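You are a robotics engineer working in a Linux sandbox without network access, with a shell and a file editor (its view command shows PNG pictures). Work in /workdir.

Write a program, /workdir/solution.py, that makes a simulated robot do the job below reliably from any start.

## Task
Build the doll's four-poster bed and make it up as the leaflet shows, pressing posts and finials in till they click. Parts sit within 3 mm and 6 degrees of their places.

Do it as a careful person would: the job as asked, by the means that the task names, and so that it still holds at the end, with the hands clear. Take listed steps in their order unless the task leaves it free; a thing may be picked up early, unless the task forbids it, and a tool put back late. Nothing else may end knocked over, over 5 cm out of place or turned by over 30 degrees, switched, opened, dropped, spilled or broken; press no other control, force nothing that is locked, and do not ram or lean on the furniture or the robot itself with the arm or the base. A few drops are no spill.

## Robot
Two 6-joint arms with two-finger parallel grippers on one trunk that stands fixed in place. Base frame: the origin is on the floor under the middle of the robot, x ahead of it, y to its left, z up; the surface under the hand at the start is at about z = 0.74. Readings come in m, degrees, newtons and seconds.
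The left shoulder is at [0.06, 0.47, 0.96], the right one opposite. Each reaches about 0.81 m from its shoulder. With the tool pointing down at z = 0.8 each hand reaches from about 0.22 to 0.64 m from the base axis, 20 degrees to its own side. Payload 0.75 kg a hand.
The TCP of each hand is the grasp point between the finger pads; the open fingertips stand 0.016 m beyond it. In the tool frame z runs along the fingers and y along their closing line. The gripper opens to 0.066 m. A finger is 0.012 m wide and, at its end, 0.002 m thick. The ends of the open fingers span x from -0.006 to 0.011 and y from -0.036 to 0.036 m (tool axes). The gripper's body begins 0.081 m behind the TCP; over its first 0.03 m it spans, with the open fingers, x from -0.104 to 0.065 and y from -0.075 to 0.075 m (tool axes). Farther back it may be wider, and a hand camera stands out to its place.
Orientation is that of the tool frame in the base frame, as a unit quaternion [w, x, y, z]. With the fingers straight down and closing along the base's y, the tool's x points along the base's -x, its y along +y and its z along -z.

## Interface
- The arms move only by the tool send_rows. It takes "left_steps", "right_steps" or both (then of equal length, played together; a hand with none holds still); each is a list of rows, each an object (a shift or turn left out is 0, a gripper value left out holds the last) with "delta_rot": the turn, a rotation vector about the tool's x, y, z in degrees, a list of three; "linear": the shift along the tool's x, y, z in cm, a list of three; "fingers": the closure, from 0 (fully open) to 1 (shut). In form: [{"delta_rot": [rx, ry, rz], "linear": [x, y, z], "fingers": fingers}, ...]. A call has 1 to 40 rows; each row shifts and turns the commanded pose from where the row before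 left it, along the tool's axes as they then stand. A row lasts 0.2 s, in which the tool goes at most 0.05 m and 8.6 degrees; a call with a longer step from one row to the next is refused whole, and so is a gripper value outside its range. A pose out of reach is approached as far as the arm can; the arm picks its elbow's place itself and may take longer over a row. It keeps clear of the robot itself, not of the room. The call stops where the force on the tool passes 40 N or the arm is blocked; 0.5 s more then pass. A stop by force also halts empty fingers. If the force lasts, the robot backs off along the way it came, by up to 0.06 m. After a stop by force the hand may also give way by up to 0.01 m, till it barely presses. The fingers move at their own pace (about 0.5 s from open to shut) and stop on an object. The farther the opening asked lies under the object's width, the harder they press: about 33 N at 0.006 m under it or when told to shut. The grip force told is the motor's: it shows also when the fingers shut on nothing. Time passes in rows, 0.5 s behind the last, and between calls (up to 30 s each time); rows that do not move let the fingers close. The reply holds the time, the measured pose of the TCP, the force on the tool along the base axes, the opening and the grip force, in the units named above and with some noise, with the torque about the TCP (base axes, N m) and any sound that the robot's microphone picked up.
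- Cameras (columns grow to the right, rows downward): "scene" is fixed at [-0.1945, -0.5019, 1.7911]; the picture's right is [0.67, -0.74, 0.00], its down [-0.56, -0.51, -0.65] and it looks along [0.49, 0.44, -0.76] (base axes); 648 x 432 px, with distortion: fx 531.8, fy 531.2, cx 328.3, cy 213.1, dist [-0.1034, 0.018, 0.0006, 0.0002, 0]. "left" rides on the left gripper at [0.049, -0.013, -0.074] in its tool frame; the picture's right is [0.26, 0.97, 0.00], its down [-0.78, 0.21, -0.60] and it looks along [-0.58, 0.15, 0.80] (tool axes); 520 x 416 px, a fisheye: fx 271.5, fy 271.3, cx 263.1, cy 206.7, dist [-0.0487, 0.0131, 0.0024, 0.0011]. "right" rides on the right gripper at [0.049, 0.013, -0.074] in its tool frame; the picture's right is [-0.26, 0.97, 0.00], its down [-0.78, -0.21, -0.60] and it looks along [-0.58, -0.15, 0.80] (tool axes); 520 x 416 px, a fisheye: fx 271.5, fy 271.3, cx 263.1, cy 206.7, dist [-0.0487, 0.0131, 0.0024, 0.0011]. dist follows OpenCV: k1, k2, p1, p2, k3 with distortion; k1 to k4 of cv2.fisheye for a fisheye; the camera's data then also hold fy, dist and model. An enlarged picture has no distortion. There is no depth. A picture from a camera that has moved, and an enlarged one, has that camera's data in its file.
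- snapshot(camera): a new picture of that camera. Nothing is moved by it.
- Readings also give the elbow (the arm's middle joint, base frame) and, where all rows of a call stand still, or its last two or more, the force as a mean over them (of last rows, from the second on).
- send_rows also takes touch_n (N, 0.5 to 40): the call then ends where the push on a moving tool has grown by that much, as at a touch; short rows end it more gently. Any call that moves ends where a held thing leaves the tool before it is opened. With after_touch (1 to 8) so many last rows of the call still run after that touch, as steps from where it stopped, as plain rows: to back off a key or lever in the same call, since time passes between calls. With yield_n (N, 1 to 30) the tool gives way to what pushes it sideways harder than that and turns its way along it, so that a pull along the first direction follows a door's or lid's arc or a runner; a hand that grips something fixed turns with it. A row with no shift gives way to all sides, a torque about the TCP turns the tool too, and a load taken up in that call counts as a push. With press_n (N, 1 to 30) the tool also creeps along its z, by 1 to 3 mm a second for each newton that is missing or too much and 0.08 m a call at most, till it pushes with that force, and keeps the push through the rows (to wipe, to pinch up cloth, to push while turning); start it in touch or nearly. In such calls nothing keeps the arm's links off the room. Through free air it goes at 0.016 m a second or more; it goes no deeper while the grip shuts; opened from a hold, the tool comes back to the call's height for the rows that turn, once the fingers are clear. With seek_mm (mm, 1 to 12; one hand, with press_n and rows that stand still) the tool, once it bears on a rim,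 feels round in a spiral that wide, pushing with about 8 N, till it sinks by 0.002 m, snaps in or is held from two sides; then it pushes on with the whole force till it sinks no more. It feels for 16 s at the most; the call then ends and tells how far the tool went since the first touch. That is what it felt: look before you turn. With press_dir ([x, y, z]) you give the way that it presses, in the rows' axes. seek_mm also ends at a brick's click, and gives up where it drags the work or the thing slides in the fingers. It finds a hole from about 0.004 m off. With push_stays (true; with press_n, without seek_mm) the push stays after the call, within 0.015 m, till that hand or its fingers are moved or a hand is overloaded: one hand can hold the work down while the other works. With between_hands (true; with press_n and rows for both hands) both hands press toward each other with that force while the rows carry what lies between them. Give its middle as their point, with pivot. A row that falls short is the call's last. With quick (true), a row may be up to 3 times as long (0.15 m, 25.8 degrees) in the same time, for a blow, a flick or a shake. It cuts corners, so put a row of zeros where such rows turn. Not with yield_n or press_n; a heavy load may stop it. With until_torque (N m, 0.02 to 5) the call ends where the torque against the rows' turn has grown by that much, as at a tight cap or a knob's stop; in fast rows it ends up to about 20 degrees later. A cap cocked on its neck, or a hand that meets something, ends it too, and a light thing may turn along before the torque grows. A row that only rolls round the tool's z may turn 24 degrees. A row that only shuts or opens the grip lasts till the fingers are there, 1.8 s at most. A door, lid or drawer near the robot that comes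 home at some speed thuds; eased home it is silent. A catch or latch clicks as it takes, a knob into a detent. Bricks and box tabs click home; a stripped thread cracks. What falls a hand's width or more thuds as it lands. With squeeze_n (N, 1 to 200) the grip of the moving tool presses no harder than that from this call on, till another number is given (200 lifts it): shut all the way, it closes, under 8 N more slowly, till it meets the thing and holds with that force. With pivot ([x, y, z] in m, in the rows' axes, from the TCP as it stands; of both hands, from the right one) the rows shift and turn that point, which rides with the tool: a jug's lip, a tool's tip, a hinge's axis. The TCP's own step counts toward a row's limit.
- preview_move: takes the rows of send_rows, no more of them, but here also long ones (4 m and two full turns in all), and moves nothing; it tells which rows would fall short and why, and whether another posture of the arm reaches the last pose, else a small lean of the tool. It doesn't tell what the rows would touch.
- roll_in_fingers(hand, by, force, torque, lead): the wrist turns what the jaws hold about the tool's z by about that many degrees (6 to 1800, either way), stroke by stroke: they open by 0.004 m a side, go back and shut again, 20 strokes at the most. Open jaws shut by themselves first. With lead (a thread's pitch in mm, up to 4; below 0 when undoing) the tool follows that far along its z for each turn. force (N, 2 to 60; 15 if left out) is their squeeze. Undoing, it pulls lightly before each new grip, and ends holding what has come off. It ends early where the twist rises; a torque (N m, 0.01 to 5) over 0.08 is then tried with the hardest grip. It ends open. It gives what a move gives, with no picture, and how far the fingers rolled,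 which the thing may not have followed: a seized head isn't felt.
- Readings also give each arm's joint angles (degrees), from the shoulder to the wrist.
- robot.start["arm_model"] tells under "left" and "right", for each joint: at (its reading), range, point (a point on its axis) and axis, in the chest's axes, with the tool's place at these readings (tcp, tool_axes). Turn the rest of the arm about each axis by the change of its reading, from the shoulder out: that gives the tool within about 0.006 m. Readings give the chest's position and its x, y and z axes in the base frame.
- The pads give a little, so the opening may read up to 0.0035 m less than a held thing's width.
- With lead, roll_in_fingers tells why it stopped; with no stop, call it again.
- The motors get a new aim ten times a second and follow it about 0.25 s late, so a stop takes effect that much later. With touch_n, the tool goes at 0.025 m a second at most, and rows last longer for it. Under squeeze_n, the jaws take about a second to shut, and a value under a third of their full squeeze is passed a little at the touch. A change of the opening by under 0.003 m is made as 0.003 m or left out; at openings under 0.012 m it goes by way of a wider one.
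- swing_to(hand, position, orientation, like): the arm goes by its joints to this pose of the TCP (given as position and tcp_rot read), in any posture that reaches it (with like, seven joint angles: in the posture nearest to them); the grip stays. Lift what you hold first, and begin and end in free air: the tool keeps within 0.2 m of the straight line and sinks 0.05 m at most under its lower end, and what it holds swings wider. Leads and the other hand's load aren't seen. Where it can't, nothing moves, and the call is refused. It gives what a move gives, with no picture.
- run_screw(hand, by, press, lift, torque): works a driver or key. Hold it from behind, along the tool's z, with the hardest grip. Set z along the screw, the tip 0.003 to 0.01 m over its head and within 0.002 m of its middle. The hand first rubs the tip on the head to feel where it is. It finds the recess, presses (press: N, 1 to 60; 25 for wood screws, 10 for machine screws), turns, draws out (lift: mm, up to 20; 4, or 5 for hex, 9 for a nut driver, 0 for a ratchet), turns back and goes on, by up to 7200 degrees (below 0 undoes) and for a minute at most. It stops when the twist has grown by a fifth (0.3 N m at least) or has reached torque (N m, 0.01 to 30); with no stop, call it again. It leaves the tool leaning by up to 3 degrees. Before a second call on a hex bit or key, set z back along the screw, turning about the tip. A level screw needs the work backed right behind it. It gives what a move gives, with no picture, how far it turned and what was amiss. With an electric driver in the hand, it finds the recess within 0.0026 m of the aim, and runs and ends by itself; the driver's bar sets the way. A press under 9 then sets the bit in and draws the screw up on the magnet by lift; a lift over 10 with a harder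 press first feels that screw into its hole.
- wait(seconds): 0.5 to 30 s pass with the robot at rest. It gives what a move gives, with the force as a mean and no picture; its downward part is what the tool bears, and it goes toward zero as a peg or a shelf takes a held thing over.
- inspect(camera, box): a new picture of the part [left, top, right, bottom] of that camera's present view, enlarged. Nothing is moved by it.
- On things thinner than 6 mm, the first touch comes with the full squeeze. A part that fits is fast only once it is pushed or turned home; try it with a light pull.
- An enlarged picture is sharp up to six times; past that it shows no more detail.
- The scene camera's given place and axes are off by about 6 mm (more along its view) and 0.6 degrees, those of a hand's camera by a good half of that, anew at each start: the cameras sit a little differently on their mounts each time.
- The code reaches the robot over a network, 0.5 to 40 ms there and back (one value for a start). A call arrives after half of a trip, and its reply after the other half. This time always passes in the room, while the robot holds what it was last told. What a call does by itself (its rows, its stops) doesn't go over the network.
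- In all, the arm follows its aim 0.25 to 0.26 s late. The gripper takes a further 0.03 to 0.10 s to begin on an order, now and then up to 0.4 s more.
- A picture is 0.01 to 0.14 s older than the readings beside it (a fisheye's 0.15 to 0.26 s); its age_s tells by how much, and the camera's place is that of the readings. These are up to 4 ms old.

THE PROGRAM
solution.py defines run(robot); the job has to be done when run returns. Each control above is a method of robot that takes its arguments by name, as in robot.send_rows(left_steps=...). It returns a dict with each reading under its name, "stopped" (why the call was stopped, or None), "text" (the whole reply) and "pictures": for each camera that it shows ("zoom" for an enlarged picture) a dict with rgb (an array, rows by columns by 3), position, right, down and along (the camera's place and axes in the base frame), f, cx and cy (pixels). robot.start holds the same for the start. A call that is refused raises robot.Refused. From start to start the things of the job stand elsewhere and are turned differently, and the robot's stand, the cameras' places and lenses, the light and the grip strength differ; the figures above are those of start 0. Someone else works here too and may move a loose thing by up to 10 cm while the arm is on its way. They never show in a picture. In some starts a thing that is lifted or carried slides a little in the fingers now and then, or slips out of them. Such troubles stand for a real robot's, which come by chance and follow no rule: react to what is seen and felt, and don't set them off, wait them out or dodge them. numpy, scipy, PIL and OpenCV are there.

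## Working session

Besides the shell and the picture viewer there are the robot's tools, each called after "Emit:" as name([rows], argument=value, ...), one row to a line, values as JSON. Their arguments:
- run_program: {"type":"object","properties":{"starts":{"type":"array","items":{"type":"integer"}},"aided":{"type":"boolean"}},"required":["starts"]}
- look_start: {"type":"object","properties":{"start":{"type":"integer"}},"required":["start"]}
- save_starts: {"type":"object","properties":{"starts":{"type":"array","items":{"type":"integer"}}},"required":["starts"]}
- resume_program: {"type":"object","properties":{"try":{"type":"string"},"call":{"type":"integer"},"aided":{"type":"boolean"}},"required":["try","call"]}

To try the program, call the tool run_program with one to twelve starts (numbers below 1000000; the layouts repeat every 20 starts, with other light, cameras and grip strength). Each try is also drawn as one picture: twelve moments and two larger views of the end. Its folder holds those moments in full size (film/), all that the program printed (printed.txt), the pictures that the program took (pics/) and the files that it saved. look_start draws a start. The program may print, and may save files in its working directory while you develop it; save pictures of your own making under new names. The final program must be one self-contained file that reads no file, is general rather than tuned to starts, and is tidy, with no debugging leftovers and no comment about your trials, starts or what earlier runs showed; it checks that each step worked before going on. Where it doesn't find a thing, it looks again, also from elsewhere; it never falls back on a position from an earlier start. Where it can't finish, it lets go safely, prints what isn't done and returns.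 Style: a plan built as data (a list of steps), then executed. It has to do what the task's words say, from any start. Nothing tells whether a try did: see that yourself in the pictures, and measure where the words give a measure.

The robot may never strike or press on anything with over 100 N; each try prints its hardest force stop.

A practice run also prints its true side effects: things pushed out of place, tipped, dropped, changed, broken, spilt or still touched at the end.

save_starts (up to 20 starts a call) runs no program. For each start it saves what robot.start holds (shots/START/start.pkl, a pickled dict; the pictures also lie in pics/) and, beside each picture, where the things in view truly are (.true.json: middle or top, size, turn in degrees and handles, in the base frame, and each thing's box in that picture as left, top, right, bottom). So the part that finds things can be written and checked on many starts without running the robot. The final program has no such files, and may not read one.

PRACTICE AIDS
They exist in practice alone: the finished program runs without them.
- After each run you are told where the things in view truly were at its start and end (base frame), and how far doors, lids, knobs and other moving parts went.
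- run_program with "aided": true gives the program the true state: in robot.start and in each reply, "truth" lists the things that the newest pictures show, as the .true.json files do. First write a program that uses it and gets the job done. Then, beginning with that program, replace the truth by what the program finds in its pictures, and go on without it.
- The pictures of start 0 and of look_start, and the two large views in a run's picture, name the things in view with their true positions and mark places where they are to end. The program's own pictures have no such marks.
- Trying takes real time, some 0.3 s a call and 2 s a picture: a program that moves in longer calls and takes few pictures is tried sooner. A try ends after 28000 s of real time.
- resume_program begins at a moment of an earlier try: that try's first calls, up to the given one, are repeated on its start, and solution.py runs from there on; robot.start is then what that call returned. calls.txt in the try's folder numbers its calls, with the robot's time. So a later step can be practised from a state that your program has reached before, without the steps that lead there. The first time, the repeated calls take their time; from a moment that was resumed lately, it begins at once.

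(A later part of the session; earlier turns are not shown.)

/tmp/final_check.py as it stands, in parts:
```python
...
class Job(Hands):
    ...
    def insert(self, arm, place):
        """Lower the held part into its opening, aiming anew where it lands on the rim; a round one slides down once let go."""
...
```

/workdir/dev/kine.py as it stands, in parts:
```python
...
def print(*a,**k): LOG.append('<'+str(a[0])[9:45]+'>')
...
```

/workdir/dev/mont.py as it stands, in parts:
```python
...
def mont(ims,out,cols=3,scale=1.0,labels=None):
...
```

Emit:
run_program(starts=[148,149,150,151,152,153,154,155,156,157,158,159], aided=false)

```text
start 148: the program ran to its end; ended at 1776 s after 1089 calls; force stops 0; side effects: none; picture: runs/038_start148/film.png
truly, at the start (base frame, m): linen trundle middle [0.397, 0.02, 0.758], turned -90.0 degrees; headboard middle [0.39, 0.205, 0.777], turned -90.0 degrees; footboard middle [0.39, -0.165, 0.766], turned -90.0 degrees; striped mattress middle [0.472, 0.296, 0.758], turned 69.0 degrees; patchwork quilt middle [0.628, 0.2, 0.753], turned -90.0 degrees; bed pillow middle [0.347, 0.113, 0.755], turned -99.0 degrees; canopy frame middle [0.498, -0.242, 0.757], turned -63.0 degrees; bed post middle [0.595, -0.145, 0.808], turned -90.0 degrees; bed post middle [0.595, -0.203, 0.808], turned -90.0 degrees; bed post middle [0.595, -0.261, 0.808], turned -90.0 degrees; bed post middle [0.595, -0.319, 0.808], turned -90.0 degrees; brass finial middle [0.546, 0.316, 0.755], turned 104.0 degrees; brass finial middle [0.414, 0.101, 0.755], turned -117.0 degrees; brass finial middle [0.36, -0.22, 0.755], turned -53.0 degrees; brass finial middle [0.328, -0.112, 0.746], turned -118.0 degrees; grey project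 board middle [0.5, 0.02, 0.751], turned -90.0 degrees
truly, at the end (base frame, m): linen trundle middle [0.563, 0.02, 0.776], turned -90.0 degrees; headboard middle [0.576, 0.088, 0.815], turned 180.0 degrees; footboard middle [0.575, -0.048, 0.804], turned 180.0 degrees; striped mattress middle [0.575, 0.019, 0.797], turned 90.0 degrees; patchwork quilt middle [0.575, 0.004, 0.81], turned -90.0 degrees; bed pillow middle [0.575, 0.063, 0.812], turned 89.0 degrees; canopy frame middle [0.575, 0.02, 0.906], turned -90.0 degrees; bed post middle [0.611, -0.048, 0.847], turned -16.0 degrees; bed post middle [0.611, 0.088, 0.847], turned -140.0 degrees; bed post middle [0.539, -0.048, 0.847], turned 46.0 degrees; bed post middle [0.539, 0.088, 0.847], turned -136.0 degrees; brass finial middle [0.539, 0.088, 0.92], turned -176.0 degrees; brass finial middle [0.61, -0.048, 0.92], turned 173.0 degrees; brass finial middle [0.611, 0.088, 0.92], turned 165.0 degrees; brass finial middle [0.538, -0.048, 0.92], turned -56.0 degrees
Trouble: the trundle is not where it was.
Trouble: the canopy does not show well in the fingers.
The bed is built and made up.

start 149: the program ran to its end; ended at 3347 s after 941 calls; force stops 1, the hardest at 46 N; side effects: none; picture: runs/038_start149/film.png
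truly, at the start (base frame, m): linen trundle middle [0.338, 0.075, 0.758], turned -100.0 degrees; headboard middle [0.34, 0.205, 0.777], turned -90.0 degrees; footboard middle [0.34, -0.165, 0.766], turned -90.0 degrees; striped mattress middle [0.407, 0.234, 0.758], turned -109.0 degrees; patchwork quilt middle [0.493, 0.394, 0.753], turned 123.0 degrees; bed pillow middle [0.38, 0.375, 0.755], turned -106.0 degrees; canopy frame middle [0.435, -0.32, 0.757], turned 53.0 degrees; bed post middle [0.545, -0.145, 0.808], turned -90.0 degrees; bed post middle [0.545, -0.203, 0.808], turned -90.0 degrees; bed post middle [0.545, -0.261, 0.808], turned -90.0 degrees; bed post middle [0.545, -0.319, 0.808], turned -90.0 degrees; brass finial middle [0.574, 0.297, 0.755], turned 11.0 degrees; brass finial middle [0.558, 0.386, 0.755], turned 18.0 degrees; brass finial middle [0.581, -0.315, 0.755], turned -178.0 degrees; brass finial middle [0.314, -0.171, 0.755], turned 131.0 degrees; grey project board middle [0.45, 0.02, 0.751], turned -90.0 degrees
truly, at the end (base frame, m): linen trundle middle [0.535, 0.218, 0.768], turned -175.0 degrees; headboard middle [0.331, 0.203, 0.777], turned -89.0 degrees; footboard middle [0.336, -0.167, 0.766], turned -89.0 degrees; striped mattress middle [0.389, 0.278, 0.758], turned -128.0 degrees; patchwork quilt middle [0.481, 0.394, 0.753], turned 124.0 degrees; bed pillow middle [0.368, 0.373, 0.755], turned -105.0 degrees; canopy frame middle [0.433, -0.321, 0.757], turned 54.0 degrees; bed post middle [0.541, -0.144, 0.808], turned -89.0 degrees; bed post middle [0.542, -0.202, 0.808], turned -89.0 degrees; bed post middle [0.543, -0.26, 0.808], turned -89.0 degrees; bed post middle [0.543, -0.318, 0.808], turned -89.0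 degrees; brass finial middle [0.551, 0.378, 0.755], turned 103.0 degrees; brass finial middle [0.545, 0.39, 0.755], turned 107.0 degrees; brass finial middle [0.58, -0.318, 0.755], turned -87.0 degrees; brass finial middle [0.313, -0.171, 0.755], turned 43.0 degrees
Trouble: the trundle is not where it was left.
Trouble: the left hand does not get where it should.
Trouble: the trundle is not where it was left.
Trouble: the trundle does not show well in the fingers.
Trouble: the trundle has slipped out of the fingers.
Trouble: the trundle is nowhere to be seen.
Trouble: the trundle is nowhere to be seen.
Trouble: the left arm stopped: stopped in row 10 (left hand): the force on the tool passed its limit at 46 N (the readings are from after the stop); the commanded pose is now the measured one.
Trouble: the left hand does not get where it should.
Trouble: the trundle has slid in the fingers.
Not done: trundle, headboard, footboard, mattress, pillow, quilt, post, post, post, post, canopy, finial, finial, finial, finial.

start 150: the program ran to its end; ended at 1579 s after 950 calls; force stops 0; side effects: none; picture: runs/038_start150/film.png
truly, at the start (base frame, m): linen trundle middle [0.406, -0.102, 0.758], turned 180.0 degrees; headboard middle [0.39, 0.155, 0.777], turned -90.0 degrees; footboard middle [0.39, -0.215, 0.766], turned -90.0 degrees; striped mattress middle [0.395, 0.014, 0.758], turned 30.0 degrees; patchwork quilt middle [0.457, 0.26, 0.753], turned 92.0 degrees; bed pillow middle [0.333, 0.18, 0.753], turned 112.0 degrees; canopy frame middle [0.463, -0.352, 0.757], turned -85.0 degrees; bed post middle [0.595, -0.195, 0.808], turned -90.0 degrees; bed post middle [0.595, -0.253, 0.808], turned -90.0 degrees; bed post middle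 [0.595, -0.311, 0.808], turned -90.0 degrees; bed post middle [0.595, -0.369, 0.808], turned -90.0 degrees; brass finial middle [0.352, 0.223, 0.755], turned 31.0 degrees; brass finial middle [0.394, 0.094, 0.755], turned -45.0 degrees; brass finial middle [0.597, -0.156, 0.755], turned -158.0 degrees; brass finial middle [0.328, -0.433, 0.746], turned 85.0 degrees; grey project board middle [0.5, -0.03, 0.751], turned -90.0 degrees
truly, at the end (base frame, m): linen trundle middle [0.563, -0.03, 0.776], turned -90.0 degrees; headboard middle [0.574, 0.038, 0.815], turned 0.0 degrees; footboard middle [0.574, -0.098, 0.804], turned 0.0 degrees; striped mattress middle [0.575, -0.031, 0.797], turned 89.0 degrees; patchwork quilt middle [0.574, -0.046, 0.81], turned 90.0 degrees; bed pillow middle [0.574, 0.014, 0.812], turned -90.0 degrees; canopy frame middle [0.575, -0.03, 0.906], turned -90.0 degrees; bed post middle [0.61, -0.098, 0.847], turned -18.0 degrees; bed post middle [0.611, 0.038, 0.847], turned -30.0 degrees; bed post middle [0.538, -0.098, 0.847], turned 44.0 degrees; bed post middle [0.539, 0.038, 0.847], turned -136.0 degrees; brass finial middle [0.539, -0.098, 0.92], turned 140.0 degrees; brass finial middle [0.539, 0.038, 0.92], turned 135.0 degrees; brass finial middle [0.611, -0.098, 0.92], turned -138.0 degrees; brass finial middle [0.611, 0.038, 0.92], turned -151.0 degrees
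The bed is built and made up.

start 151: the program ran to its end; ended at 1702 s after 1018 calls; force stops 0; side effects: none; picture: runs/038_start151/film.png
truly, at the start (base frame, m): linen trundle middle [0.4, 0.031, 0.758], turned -58.0 degrees; headboard middle [0.39, 0.255, 0.777], turned -90.0 degrees; footboard middle [0.39, -0.115, 0.766], turned -90.0 degrees; striped mattress middle [0.453, 0.31, 0.758], turned 109.0 degrees; patchwork quilt middle [0.6, 0.239, 0.753], turned -14.0 degrees; bed pillow middle [0.402, 0.19, 0.755], turned -15.0 degrees; canopy frame middle [0.49, -0.16, 0.757], turned -90.0 degrees; bed post middle [0.595, -0.095, 0.808], turned -90.0 degrees; bed post middle [0.595, -0.153, 0.808], turned -90.0 degrees; bed post middle [0.595, -0.211, 0.808], turned -90.0 degrees; bed post middle [0.595, -0.269, 0.808], turned -90.0 degrees; brass finial middle [0.589, 0.426, 0.755], turned -74.0 degrees; brass finial middle [0.406, 0.454, 0.755], turned 58.0 degrees; brass finial middle [0.644, -0.131, 0.755], turned -124.0 degrees; brass finial middle [0.557, -0.313, 0.755], turned -29.0 degrees; bed frame middle [0.554, 0.07, 0.774], turned -90.0 degrees
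truly, at the end (base frame, m): linen trundle middle [0.564, 0.07, 0.776], turned -90.0 degrees; headboard middle [0.576, 0.136, 0.815], turned -180.0 degrees; footboard middle [0.576, 0.001, 0.804], turned 0.0 degrees; striped mattress middle [0.575, 0.07, 0.797], turned -90.0 degrees; patchwork quilt middle [0.575, 0.054, 0.81], turned -90.0 degrees; bed pillow middle [0.576, 0.113, 0.812], turned 90.0 degrees; canopy frame middle [0.576, 0.069, 0.906], turned -90.0 degrees; bed post middle [0.612, 0.001, 0.847], turned -58.0 degrees; bed post middle [0.612, 0.138, 0.847], turned -162.0 degrees; bed post middle [0.54, 0.001, 0.847], turned 16.0 degrees; bed post middle [0.54, 0.137, 0.847], turned 141.0 degrees; brass finial middle [0.54, 0.137, 0.92], turned -154.0 degrees; brass finial middle [0.613, 0.001, 0.92], turned -165.0 degrees; brass finial middle [0.541, 0.001, 0.92], turned -71.0 degrees; brass finial middle [0.612, 0.137, 0.92], turned 134.0 degrees
Trouble: the quilt has slid in the fingers.
Trouble: the finial is not where it was.
The bed is built and made up.

start 152: the program ran to its end; ended at 1556 s after 940 calls; force stops 0; side effects: none; picture: runs/038_start152/film.png
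truly, at the start (base frame, m): linen trundle middle [0.321, -0.018, 0.758], turned -105.0 degrees; headboard middle [0.34, 0.205, 0.777], turned -90.0 degrees; footboard middle [0.34, -0.165, 0.766], turned -90.0 degrees; striped mattress middle [0.407, 0.278, 0.758], turned -74.0 degrees; patchwork quilt middle [0.545, 0.34, 0.753], turned 9.0 degrees; bed pillow middle [0.377, 0.382, 0.755], turned -24.0 degrees; canopy frame middle [0.455, -0.269, 0.757], turned -99.0 degrees; bed post middle [0.545, -0.145, 0.808], turned -90.0 degrees; bed post middle [0.545, -0.203, 0.808], turned -90.0 degrees; bed post middle [0.545, -0.261, 0.808], turned -90.0 degrees; bed post middle [0.545, -0.319, 0.808], turned -90.0 degrees; brass finial middle [0.533, 0.404, 0.755], turned 54.0 degrees; brass finial middle [0.293, 0.183, 0.755], turned -70.0 degrees; brass finial middle [0.456, -0.163, 0.755], turned 3.0 degrees; grey project board middle [0.45, 0.02, 0.751], turned -90.0 degrees; bed frame middle [0.504, 0.02, 0.774], turned -90.0 degrees
truly, at the end (base frame, m): linen trundle middle [0.514, 0.021, 0.776], turned -90.0 degrees; headboard middle [0.524, 0.09, 0.815], turned -180.0 degrees; footboard middle [0.525, -0.048, 0.804], turned 0.0 degrees; striped mattress middle [0.526, 0.019, 0.797], turned 90.0 degrees; patchwork quilt middle [0.525, 0.004, 0.81], turned 90.0 degrees; bed pillow middle [0.525, 0.065, 0.812], turned 90.0 degrees; canopy frame middle [0.525, 0.019, 0.906], turned -90.0 degrees; bed post middle [0.561, -0.048, 0.847], turned -66.0 degrees; bed post middle [0.561, 0.088, 0.847], turned -29.0 degrees; bed post middle [0.489, -0.048, 0.847], turned 70.0 degrees; bed post middle [0.489, 0.088, 0.847], turned -160.0 degrees; brass finial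 middle [0.561, 0.087, 0.92], turned 79.0 degrees; brass finial middle [0.489, -0.049, 0.92], turned 165.0 degrees; brass finial middle [0.489, 0.087, 0.92], turned -148.0 degrees; brass finial middle [0.561, -0.049, 0.92], turned -69.0 degrees
Trouble: the finial is not where it was.
The bed is built and made up.

start 153: the program ran to its end; ended at 956 s after 482 calls; force stops 0; side effects: none; picture: runs/038_start153/film.png
truly, at the start (base frame, m): linen trundle middle [0.461, -0.057, 0.758], turned -80.0 degrees; headboard middle [0.44, 0.105, 0.777], turned -90.0 degrees; footboard middle [0.44, -0.265, 0.766], turned -90.0 degrees; striped mattress middle [0.52, 0.125, 0.758], turned -90.0 degrees; patchwork quilt middle [0.642, 0.293, 0.753], turned -116.0 degrees; bed pillow middle [0.517, 0.247, 0.755], turned 80.0 degrees; canopy frame middle [0.54, -0.31, 0.757], turned -90.0 degrees; bed post middle [0.645, -0.245, 0.808], turned -90.0 degrees; bed post middle [0.645, -0.303, 0.808], turned -90.0 degrees; bed post middle [0.645, -0.361, 0.808], turned -90.0 degrees; bed post middle [0.645, -0.419, 0.808], turned -90.0 degrees; brass finial middle [0.578, 0.269, 0.755], turned 38.0 degrees; brass finial middle [0.587, 0.182, 0.755], turned -89.0 degrees; brass finial middle [0.46, -0.135, 0.755], turned -7.0 degrees; brass finial middle [0.476, -0.403, 0.755], turned 38.0 degrees; grey project board middle [0.55, -0.08, 0.751], turned -90.0 degrees
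truly, at the end (base frame, m): linen trundle middle [0.613, -0.082, 0.776], turned -90.0 degrees; headboard middle [0.624, -0.014, 0.815], turned 180.0 degrees; footboard middle [0.623, -0.149, 0.804], turned 0.0 degrees; striped mattress middle [0.561, 0.095, 0.758], turned -90.0 degrees; patchwork quilt middle [0.642, 0.293, 0.753], turned -116.0 degrees; bed pillow middle [0.517, 0.247, 0.755], turned 80.0 degrees; canopy frame middle [0.54, -0.31, 0.757], turned -90.0 degrees; bed post middle [0.645, -0.245, 0.808], turned -90.0 degrees; bed post middle [0.645, -0.303, 0.808], turned -90.0 degrees; bed post middle [0.645, -0.361, 0.808], turned -90.0 degrees; bed post middle [0.645, -0.419, 0.808], turned -90.0 degrees; brass finial middle [0.579, 0.268, 0.755], turned -52.0 degrees; brass finial middle [0.588, 0.182, 0.755], turned 0.0 degrees; brass finial middle [0.46, -0.132, 0.755], turned 83.0 degrees; brass finial middle [0.478, -0.406, 0.755], turned -52.0 degrees
Trouble: the headboard is not in the fingers.
Trouble: the mattress is not where it was.
Trouble: the left hand does not get where it should.
Trouble: the mattress is not where it was.
Trouble: the left hand does not get where it should.
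Trouble: the left hand does not get where it should.
Trouble: the left hand does not get where it should.
Trouble: the left hand does not get where it should.
Trouble: the left hand does not get where it should.
Trouble: the left hand does not get where it should.
Trouble: the left hand does not get where it should.
Not done: mattress, pillow, quilt, post, post, post, post, canopy, finial, finial, finial, finial.

start 154: the program ran to its end; ended at 1656 s after 1046 calls; force stops 0; side effects: none; picture: runs/038_start154/film.png
truly, at the start (base frame, m): linen trundle middle [0.383, 0.022, 0.758], turned 150.0 degrees; headboard middle [0.39, 0.255, 0.777], turned -90.0 degrees; footboard middle [0.39, -0.115, 0.766], turned -90.0 degrees; striped mattress middle [0.498, 0.459, 0.758], turned -176.0 degrees; patchwork quilt middle [0.567, 0.328, 0.753], turned 26.0 degrees; bed pillow middle [0.596, 0.431, 0.755], turned -137.0 degrees; canopy frame middle [0.521, -0.333, 0.754], turned -94.0 degrees; bed post middle [0.595, -0.095, 0.808], turned -90.0 degrees; bed post middle [0.595, -0.153, 0.808], turned -90.0 degrees; bed post middle [0.595, -0.211, 0.808], turned -90.0 degrees; bed post middle [0.595, -0.269, 0.808], turned -90.0 degrees; brass finial middle [0.414, 0.319, 0.755], turned 72.0 degrees; brass finial middle [0.42, 0.248, 0.755], turned -108.0 degrees; brass finial middle [0.355, -0.229, 0.755], turned -109.0 degrees; grey project board middle [0.5, 0.07, 0.751], turned -90.0 degrees; bed frame middle [0.554, 0.07, 0.774], turned -90.0 degrees
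truly, at the end (base frame, m): linen trundle middle [0.564, 0.07, 0.776], turned -90.0 degrees; headboard middle [0.576, 0.138, 0.815], turned -180.0 degrees; footboard middle [0.575, 0.002, 0.804], turned -180.0 degrees; striped mattress middle [0.575, 0.07, 0.797], turned -89.0 degrees; patchwork quilt middle [0.576, 0.054, 0.81], turned -90.0 degrees; bed pillow middle [0.576, 0.114, 0.812], turned 89.0 degrees; canopy frame middle [0.575, 0.069, 0.906], turned 90.0 degrees; bed post middle [0.611, 0.002, 0.847], turned -59.0 degrees; bed post middle [0.611, 0.138, 0.847], turned -125.0 degrees; bed post middle [0.539, 0.002, 0.847], turned -38.0 degrees; bed post middle [0.539, 0.138, 0.847], turned -3.0 degrees; brass finial middle [0.54, 0.001, 0.92], turned 155.0 degrees; brass finial middle [0.612, 0.002, 0.92], turned -157.0 degrees; brass finial middle [0.538, 0.137, 0.92], turned 176.0 degrees; brass finial middle [0.61, 0.138, 0.92], turned 139.0 degrees
The bed is built and made up.

start 155: the program ran to its end; ended at 1594 s after 917 calls; force stops 0; side effects: none; picture: runs/038_start155/film.png
truly, at the start (base frame, m): linen trundle middle [0.318, -0.092, 0.758], turned 82.0 degrees; headboard middle [0.34, 0.155, 0.777], turned -90.0 degrees; footboard middle [0.34, -0.215, 0.766], turned -90.0 degrees; striped mattress middle [0.413, 0.205, 0.758], turned -54.0 degrees; patchwork quilt middle [0.555, 0.32, 0.753], turned -5.0 degrees; bed pillow middle [0.578, 0.134, 0.755], turned 103.0 degrees; canopy frame middle [0.436, -0.283, 0.757], turned 8.0 degrees; bed post middle [0.545, -0.195, 0.808], turned -90.0 degrees; bed post middle [0.545, -0.253, 0.808], turned -90.0 degrees; bed post middle [0.545, -0.311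, 0.808], turned -90.0 degrees; bed post middle [0.545, -0.369, 0.808], turned -90.0 degrees; brass finial middle [0.305, 0.215, 0.755], turned -176.0 degrees; brass finial middle [0.559, 0.261, 0.755], turned -179.0 degrees; brass finial middle [0.406, -0.425, 0.75], turned -118.0 degrees; brass finial middle [0.438, -0.367, 0.755], turned -150.0 degrees; grey project board middle [0.45, -0.03, 0.751], turned -90.0 degrees
truly, at the end (base frame, m): linen trundle middle [0.513, -0.03, 0.776], turned -90.0 degrees; headboard middle [0.526, 0.038, 0.815], turned -180.0 degrees; footboard middle [0.526, -0.097, 0.804], turned 0.0 degrees; striped mattress middle [0.525, -0.031, 0.797], turned -90.0 degrees; patchwork quilt middle [0.526, -0.046, 0.81], turned -90.0 degrees; bed pillow middle [0.526, 0.015, 0.812], turned 90.0 degrees; canopy frame middle [0.526, -0.029, 0.906], turned 90.0 degrees; bed post middle [0.561, -0.098, 0.847], turned -60.0 degrees; bed post middle [0.561, 0.038, 0.847], turned -13.0 degrees; bed post middle [0.489, -0.097, 0.847], turned -58.0 degrees; bed post middle [0.489, 0.039, 0.847], turned 175.0 degrees; brass finial middle [0.49, -0.097, 0.92], turned 158.0 degrees; brass finial middle [0.562, -0.097, 0.92], turned -98.0 degrees; brass finial middle [0.49, 0.039, 0.92], turned -109.0 degrees; brass finial middle [0.562, 0.039, 0.92], turned -72.0 degrees
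The bed is built and made up.

start 156: the program ran to its end; ended at 1408 s after 852 calls; force stops 0; side effects: none; picture: runs/038_start156/film.png
truly, at the start (base frame, m): linen trundle middle [0.317, 0.11, 0.758], turned -92.0 degrees; headboard middle [0.34, 0.205, 0.777], turned -90.0 degrees; footboard middle [0.34, -0.165, 0.766], turned -90.0 degrees; striped mattress middle [0.425, 0.323, 0.758], turned -145.0 degrees; patchwork quilt middle [0.51, 0.187, 0.753], turned -170.0 degrees; bed pillow middle [0.597, 0.326, 0.755], turned 105.0 degrees; canopy frame middle [0.455, -0.31, 0.757], turned 79.0 degrees; bed post middle [0.545, -0.145, 0.808], turned -90.0 degrees; bed post middle [0.545, -0.203, 0.808], turned -90.0 degrees; bed post middle [0.545, -0.261, 0.808], turned -90.0 degrees; bed post middle [0.545, -0.319, 0.808], turned -90.0 degrees; brass finial middle [0.286, 0.341, 0.75], turned -171.0 degrees; brass finial middle [0.579, 0.242, 0.755], turned 90.0 degrees; brass finial middle [0.408, -0.115, 0.755], turned 88.0 degrees; brass finial middle [0.592, -0.246, 0.755], turned -139.0 degrees; grey project board middle [0.45, 0.02, 0.751], turned -90.0 degrees
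truly, at the end (base frame, m): linen trundle middle [0.513, 0.02, 0.776], turned -90.0 degrees; headboard middle [0.524, 0.09, 0.815], turned 180.0 degrees; footboard middle [0.525, -0.048, 0.804], turned 0.0 degrees; striped mattress middle [0.525, 0.02, 0.797], turned -90.0 degrees; patchwork quilt middle [0.525, 0.004, 0.81], turned 90.0 degrees; bed pillow middle [0.524, 0.065, 0.812], turned 90.0 degrees; canopy frame middle [0.525, 0.02, 0.906], turned 90.0 degrees; bed post middle [0.561, -0.048, 0.847], turned -77.0 degrees; bed post middle [0.561, 0.088, 0.847], turned -46.0 degrees; bed post middle [0.489, -0.048, 0.847], turned 56.0 degrees; bed post middle [0.489, 0.088, 0.847], turned -164.0 degrees; brass finial middle [0.489, 0.088, 0.92], turned 108.0 degrees; brass finial middle [0.561, -0.048, 0.92], turned 155.0 degrees; brass finial middle [0.561, 0.088, 0.92], turned 176.0 degrees; brass finial middle [0.489, -0.048, 0.92], turned -71.0 degrees
The bed is built and made up.

start 157: the program ran to its end; ended at 1507 s after 960 calls; force stops 0; side effects: none; picture: runs/038_start157/film.png
truly, at the start (base frame, m): linen trundle middle [0.325, 0.098, 0.758], turned -148.0 degrees; headboard middle [0.34, 0.205, 0.777], turned -90.0 degrees; footboard middle [0.34, -0.165, 0.766], turned -90.0 degrees; striped mattress middle [0.409, 0.407, 0.758], turned -75.0 degrees; patchwork quilt middle [0.437, 0.241, 0.753], turned 70.0 degrees; bed pillow middle [0.489, 0.339, 0.755], turned -141.0 degrees; canopy frame middle [0.447, -0.268, 0.757], turned 88.0 degrees; bed post middle [0.545, -0.145, 0.808], turned -90.0 degrees; bed post middle [0.545, -0.203, 0.808], turned -90.0 degrees; bed post middle [0.545, -0.261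, 0.808], turned -90.0 degrees; bed post middle [0.545, -0.319, 0.808], turned -90.0 degrees; brass finial middle [0.277, 0.303, 0.746], turned -176.0 degrees; brass finial middle [0.557, 0.332, 0.755], turned 138.0 degrees; brass finial middle [0.572, -0.151, 0.755], turned 162.0 degrees; brass finial middle [0.324, -0.063, 0.755], turned -75.0 degrees; grey project board middle [0.45, 0.02, 0.751], turned -90.0 degrees
truly, at the end (base frame, m): linen trundle middle [0.514, 0.02, 0.776], turned -90.0 degrees; headboard middle [0.526, 0.09, 0.815], turned 180.0 degrees; footboard middle [0.524, -0.048, 0.804], turned 0.0 degrees; striped mattress middle [0.525, 0.019, 0.797], turned 90.0 degrees; patchwork quilt middle [0.526, 0.004, 0.81], turned -90.0 degrees; bed pillow middle [0.524, 0.065, 0.812], turned 89.0 degrees; canopy frame middle [0.525, 0.02, 0.906], turned 90.0 degrees; bed post middle [0.561, -0.048, 0.847], turned -61.0 degrees; bed post middle [0.561, 0.088, 0.847], turned -32.0 degrees; bed post middle [0.489, -0.048, 0.847], turned -47.0 degrees; bed post middle [0.489, 0.088, 0.847], turned -166.0 degrees; brass finial middle [0.489, -0.049, 0.92], turned -71.0 degrees; brass finial middle [0.561, -0.048, 0.92], turned 154.0 degrees; brass finial middle [0.488, 0.087, 0.92], turned 150.0 degrees; brass finial middle [0.56, 0.088, 0.92], turned 125.0 degrees
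Trouble: the headboard does not sit right.
The bed is built and made up.

start 158: the program ran to its end; ended at 1817 s after 1060 calls; force stops 0; side effects: none; picture: runs/038_start158/film.png
truly, at the start (base frame, m): linen trundle middle [0.414, -0.104, 0.758], turned -116.0 degrees; headboard middle [0.44, 0.155, 0.777], turned -90.0 degrees; footboard middle [0.44, -0.215, 0.766], turned -90.0 degrees; striped mattress middle [0.567, 0.15, 0.758], turned 25.0 degrees; patchwork quilt middle [0.489, 0.352, 0.753], turned -117.0 degrees; bed pillow middle [0.461, 0.222, 0.755], turned -79.0 degrees; canopy frame middle [0.553, -0.234, 0.757], turned -104.0 degrees; bed post middle [0.645, -0.195, 0.808], turned -90.0 degrees; bed post middle [0.645, -0.253, 0.808], turned -90.0 degrees; bed post middle [0.645, -0.311, 0.808], turned -90.0 degrees; bed post middle [0.645, -0.369, 0.808], turned -90.0 degrees; brass finial middle [0.398, 0.1, 0.755], turned 52.0 degrees; brass finial middle [0.463, 0.126, 0.755], turned 10.0 degrees; brass finial middle [0.38, -0.424, 0.746], turned 176.0 degrees; brass finial middle [0.428, -0.401, 0.755], turned 92.0 degrees; grey project board middle [0.55, -0.03, 0.751], turned -90.0 degrees
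truly, at the end (base frame, m): linen trundle middle [0.612, -0.03, 0.776], turned -90.0 degrees; headboard middle [0.626, 0.038, 0.815], turned 0.0 degrees; footboard middle [0.625, -0.098, 0.804], turned 180.0 degrees; striped mattress middle [0.625, -0.03, 0.797], turned -90.0 degrees; patchwork quilt middle [0.624, -0.047, 0.81], turned -91.0 degrees; bed pillow middle [0.625, 0.015, 0.812], turned 90.0 degrees; canopy frame middle [0.625, -0.03, 0.906], turned -90.0 degrees; bed post middle [0.661, -0.098, 0.847], turned -60.0 degrees; bed post middle [0.661, 0.038, 0.847], turned -156.0 degrees; bed post middle [0.589, -0.098, 0.847], turned 20.0 degrees; bed post middle [0.589, 0.038, 0.847], turned -16.0 degrees; brass finial middle [0.661, 0.038, 0.92], turned 110.0 degrees; brass finial middle [0.589, -0.098, 0.92], turned 139.0 degrees; brass finial middle [0.589, 0.038, 0.92], turned -89.0 degrees; brass finial middle [0.661, -0.098, 0.92], turned -109.0 degrees
The bed is built and made up.

start 159: the program ran to its end; ended at 1695 s after 1020 calls; force stops 0; side effects: none; picture: runs/038_start159/film.png
truly, at the start (base frame, m): linen trundle middle [0.356, 0.047, 0.758], turned -74.0 degrees; headboard middle [0.39, 0.155, 0.777], turned -90.0 degrees; footboard middle [0.39, -0.215, 0.766], turned -90.0 degrees; striped mattress middle [0.444, 0.213, 0.758], turned 87.0 degrees; patchwork quilt middle [0.591, 0.123, 0.753], turned 6.0 degrees; bed pillow middle [0.452, 0.348, 0.755], turned 28.0 degrees; canopy frame middle [0.46, -0.388, 0.756], turned -72.0 degrees; bed post middle [0.595, -0.195, 0.808], turned -90.0 degrees; bed post middle [0.595, -0.253, 0.808], turned -90.0 degrees; bed post middle [0.595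, -0.311, 0.808], turned -90.0 degrees; bed post middle [0.595, -0.369, 0.808], turned -90.0 degrees; brass finial middle [0.634, 0.309, 0.755], turned -127.0 degrees; brass finial middle [0.411, -0.071, 0.755], turned 35.0 degrees; brass finial middle [0.426, -0.107, 0.755], turned -8.0 degrees; brass finial middle [0.358, -0.284, 0.755], turned 53.0 degrees; grey project board middle [0.5, -0.03, 0.751], turned -90.0 degrees
truly, at the end (base frame, m): linen trundle middle [0.563, -0.029, 0.776], turned -90.0 degrees; headboard middle [0.577, 0.041, 0.815], turned 0.0 degrees; footboard middle [0.575, -0.097, 0.804], turned 0.0 degrees; striped mattress middle [0.576, -0.029, 0.797], turned -91.0 degrees; patchwork quilt middle [0.576, -0.045, 0.81], turned -91.0 degrees; bed pillow middle [0.575, 0.015, 0.812], turned -90.0 degrees; canopy frame middle [0.576, -0.029, 0.906], turned -91.0 degrees; bed post middle [0.611, -0.098, 0.847], turned -57.0 degrees; bed post middle [0.612, 0.038, 0.847], turned -28.0 degrees; bed post middle [0.539, -0.097, 0.847], turned -62.0 degrees; bed post middle [0.54, 0.039, 0.847], turned -13.0 degrees; brass finial middle [0.611, -0.097, 0.92], turned -28.0 degrees; brass finial middle [0.539, -0.097, 0.92], turned 131.0 degrees; brass finial middle [0.613, 0.039, 0.92], turned -135.0 degrees; brass finial middle [0.541, 0.039, 0.92], turned 50.0 degrees
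The bed is built and made up.
```

```bash
cd /workdir; cp solution.py dev/solution_038.py; ls runs/038_start149 runs/038_start149/film; ls runs/038_start149/pics | wc -l; ls runs/038_start149/pics | head -8; head -c 1500 runs/038_start149/calls.txt; cat runs/038_start149/printed.txt | head -20
```

```text
runs/038_start149:
calls.txt
film
film.png
pics
printed.txt
solution.py

runs/038_start149/film:
00_0s.png
01_50s.png
02_100s.png
03_228s.png
04_385s.png
05_677s.png
06_1030s.png
07_1323s.png
08_1677s.png
09_2226s.png
10_2791s.png
11_3347s.png
960
000_left.json
000_left.png
000_right.json
000_right.png
000_scene.json
000_scene.png
007_left.json
007_left.png
1 0.8 s swing_to
2 3.5 s send_rows
3 4.2 s swing_to
4 6.7 s send_rows
5 11.2 s send_rows
6 11.2 s snapshot
7 13.3 s send_rows
8 13.4 s inspect
9 14.3 s send_rows
10 14.3 s inspect
11 15.5 s send_rows
12 18.4 s send_rows
13 18.4 s inspect
14 25.7 s send_rows
15 25.8 s inspect
16 32.7 s send_rows
17 32.7 s inspect
18 38.5 s send_rows
19 38.5 s inspect
20 43.5 s send_rows
21 48.0 s send_rows
22 48.0 s snapshot
23 50.1 s send_rows
24 50.2 s inspect
25 51.1 s send_rows
26 51.1 s inspect
27 52.5 s send_rows
28 55.2 s send_rows
29 55.2 s inspect
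30 59.9 s send_rows
31 60.0 s inspect
32 64.7 s send_rows
33 64.7 s inspect
34 69.3 s send_rows
35 69.3 s inspect
36 73.1 s send_rows
37 77.9 s send_rows
38 78.0 s inspect
39 78.3 s inspect
40 81.9 s send_rows
41 82.0 s inspect
42 82.2 s inspect
43 84.4 s send_rows
44 89.8 s send_rows
45 90.9 s wait
46 90.9 s inspect
47 92.5 s send_rows
48 93.5 s wait
49 93.6 s inspect
50 94.9 s send_rows
51 95.8 s send_rows
52 96.8 s send_rows
53 97.5 s send_rows
54 99.0 s send_rows
55 100.1 s wait
56 100.1 s inspect
57 103.2 s send_rows
58 104.2 s wait
59 104.2 s inspect
60 106.0 s send_rows
61 106.9 s send_rows
62 108.6 s send_rows
63 109.5 s send_rows
64 111.4 s send_rows
65 112.3 s send_rows
66 120.0 s send_rows
67 121.0 s wait
68 121.0 s inspect
69 122.5 s send_rows
70 123.4 s send_rows
71 125.1 s send_rows
72 129.9 s send_rows
73 130.0 s inspect
74 130.2 s inspect
75 133.5 s send_rows
76 133.5 s inspect
77 133.8 s inspect
78 150.4 s send_rows
79 154.9Trouble: the trundle is not where it was left.
Trouble: the left hand does not get where it should.
Trouble: the trundle is not where it was left.
Trouble: the trundle does not show well in the fingers.
Trouble: the trundle has slipped out of the fingers.
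Trouble: the trundle is nowhere to be seen.
Trouble: the trundle is nowhere to be seen.
Trouble: the left arm stopped: stopped in row 10 (left hand): the force on the tool passed its limit at 46 N (the readings are from after the stop); the commanded pose is now the measured one.
Trouble: the left hand does not get where it should.
Trouble: the trundle has slid in the fingers.
Not done: trundle, headboard, footboard, mattress, pillow, quilt, post, post, post, post, canopy, finial, finial, finial, finial.
```

View /workdir/runs/038_start149/film.png

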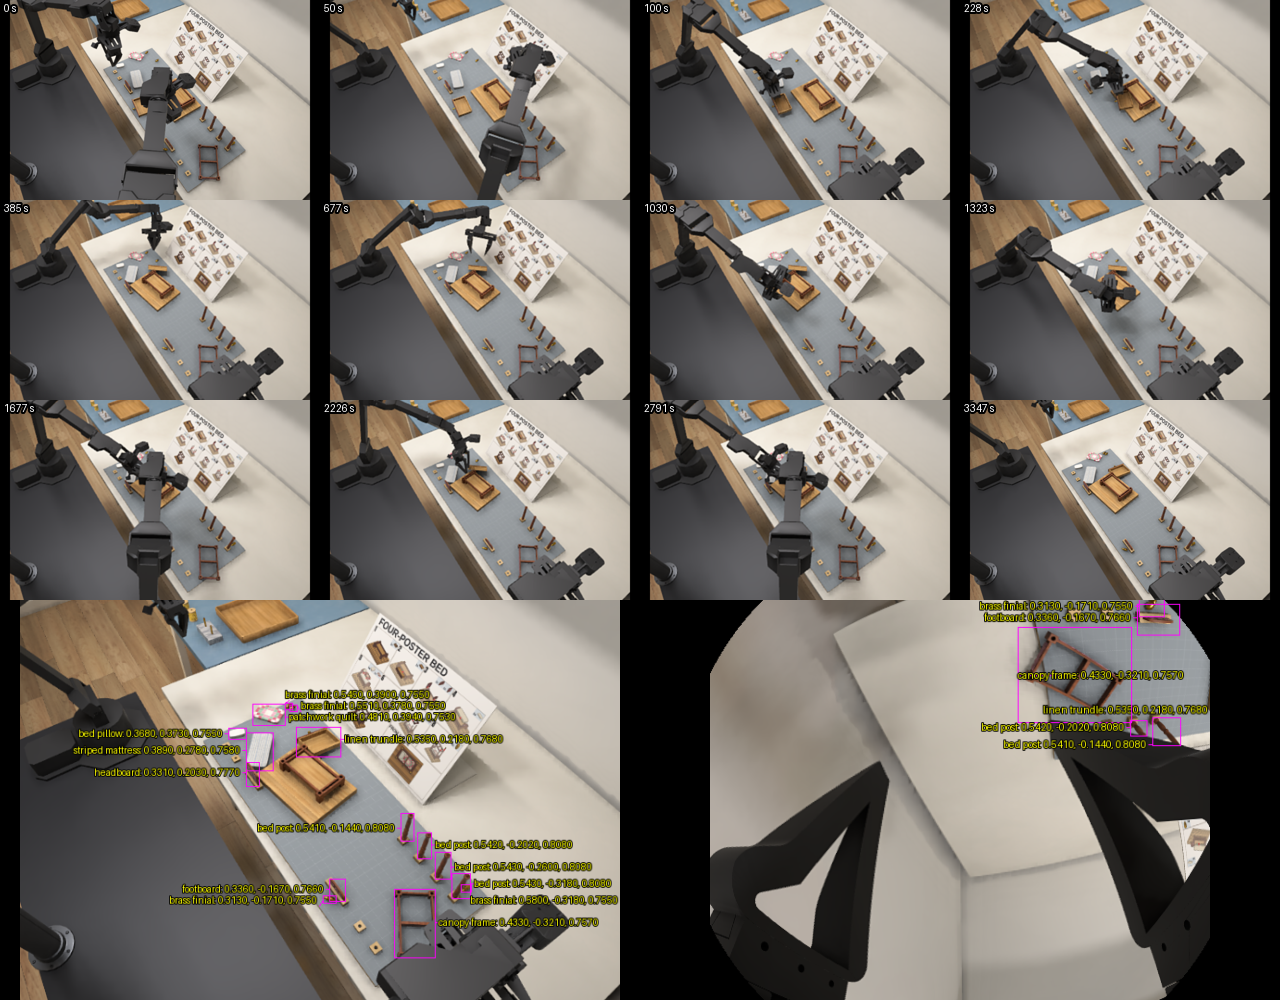

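```bash
cd /workdir && cat dev/mont.py; cat > dev/pv.py <<'E'
# pv.py RUN lo hi [cols] [size]: the pictures that a try took
import sys,glob,cv2,os,re
sys.path.insert(0,'/workdir/dev'); from mont import mont
run,lo,hi=sys.argv[1],int(sys.argv[2]),int(sys.argv[3]); cols=int(sys.argv[4]) if len(sys.argv)>4 else 6; S=int(sys.argv[5]) if len(sys.argv)>5 else 300
ims=[];lab=[]
for f in sorted(glob.glob(f'/workdir/runs/{run}/pics/*.png'),key=lambda f:int(os.path.basename(f).split('_')[0])):
    n=int(os.path.basename(f).split('_')[0])
    if lo<=n<=hi:
        im=cv2.imread(f)[...,::-1]; k=S/max(im.shape[:2]); ims.append(cv2.resize(im,None,fx=k,fy=k,interpolation=cv2.INTER_AREA)); lab.append(os.path.basename(f)[:-4])
mont(ims,'/tmp/a.png',cols,1,lab); print(len(ims))
E
python3 dev/pv.py 038_start149 38 125; sed -n '56,135p' runs/038_start149/calls.txt | sed 's/ s / /; s/send_rows/r/; s/inspect/I/' | paste -sd' '; cat runs/038_start149/pics/069*.json
```

```text
import pickle,sys,numpy as np
from PIL import Image,ImageDraw
def mont(ims,out,cols=3,scale=1.0,labels=None):
    ims=[Image.fromarray(i) if isinstance(i,np.ndarray) else i for i in ims]
    if scale!=1: ims=[i.resize((int(i.width*scale),int(i.height*scale)),Image.LANCZOS) for i in ims]
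    w=max(i.width for i in ims);h=max(i.height for i in ims)
    W=Image.new('RGB',(w*min(cols,len(ims)),h*((len(ims)+cols-1)//cols)))
    for k,i in enumerate(ims):
        W.paste(i,(w*(k%cols),h*(k//cols)))
        if labels: ImageDraw.Draw(W).text((w*(k%cols)+3,h*(k//cols)+3),str(labels[k]),fill=(0,255,0))
    W.save(out)
if __name__=='__main__':
    L=pickle.load(open(sys.argv[1]+'/log.pkl','rb')); idx=eval(sys.argv[2])
    mont([L[i]['rgb'] for i in idx],'/workdir/pics/a.png',int(sys.argv[3]) if len(sys.argv)>3 else 3,float(sys.argv[4]) if len(sys.argv)>4 else 1,[f"{i} {L[i].get('tag','')}" for i in idx])
25
56 100.1 I 57 103.2 r 58 104.2 wait 59 104.2 I 60 106.0 r 61 106.9 r 62 108.6 r 63 109.5 r 64 111.4 r 65 112.3 r 66 120.0 r 67 121.0 wait 68 121.0 I 69 122.5 r 70 123.4 r 71 125.1 r 72 129.9 r 73 130.0 I 74 130.2 I 75 133.5 r 76 133.5 I 77 133.8 I 78 150.4 r 79 154.9 r 80 155.9 wait 81 155.9 I 82 157.6 r 83 158.6 wait 84 158.6 I 85 160.2 r 86 161.1 r 87 162.0 r 88 163.0 r 89 164.1 r 90 165.0 r 91 166.7 r 92 171.2 r 93 171.2 I 94 171.6 I 95 176.0 r 96 176.0 I 97 176.3 I 98 196.6 r 99 196.6 I 100 196.9 I 101 200.8 r 102 200.8 I 103 201.2 I 104 215.8 r 105 223.2 r 106 224.2 wait 107 224.3 I 108 226.0 r 109 227.0 wait 110 227.0 I 111 228.3 r 112 229.3 r 113 230.2 r 114 231.7 r 115 232.7 wait 116 232.7 I 117 243.0 r 118 245.1 r 119 254.2 r 120 255.2 wait 121 255.2 I 122 256.9 r 123 257.8 r 124 258.9 r 125 259.9 r 126 261.6 r 127 262.5 r 128 264.2 r 129 265.2 r 130 273.7 r 131 281.8 r 132 282.8 wait 133 282.9 I 134 284.2 r 135 286.5 rcat: 'runs/038_start149/pics/069*.json': No such file or directory
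```

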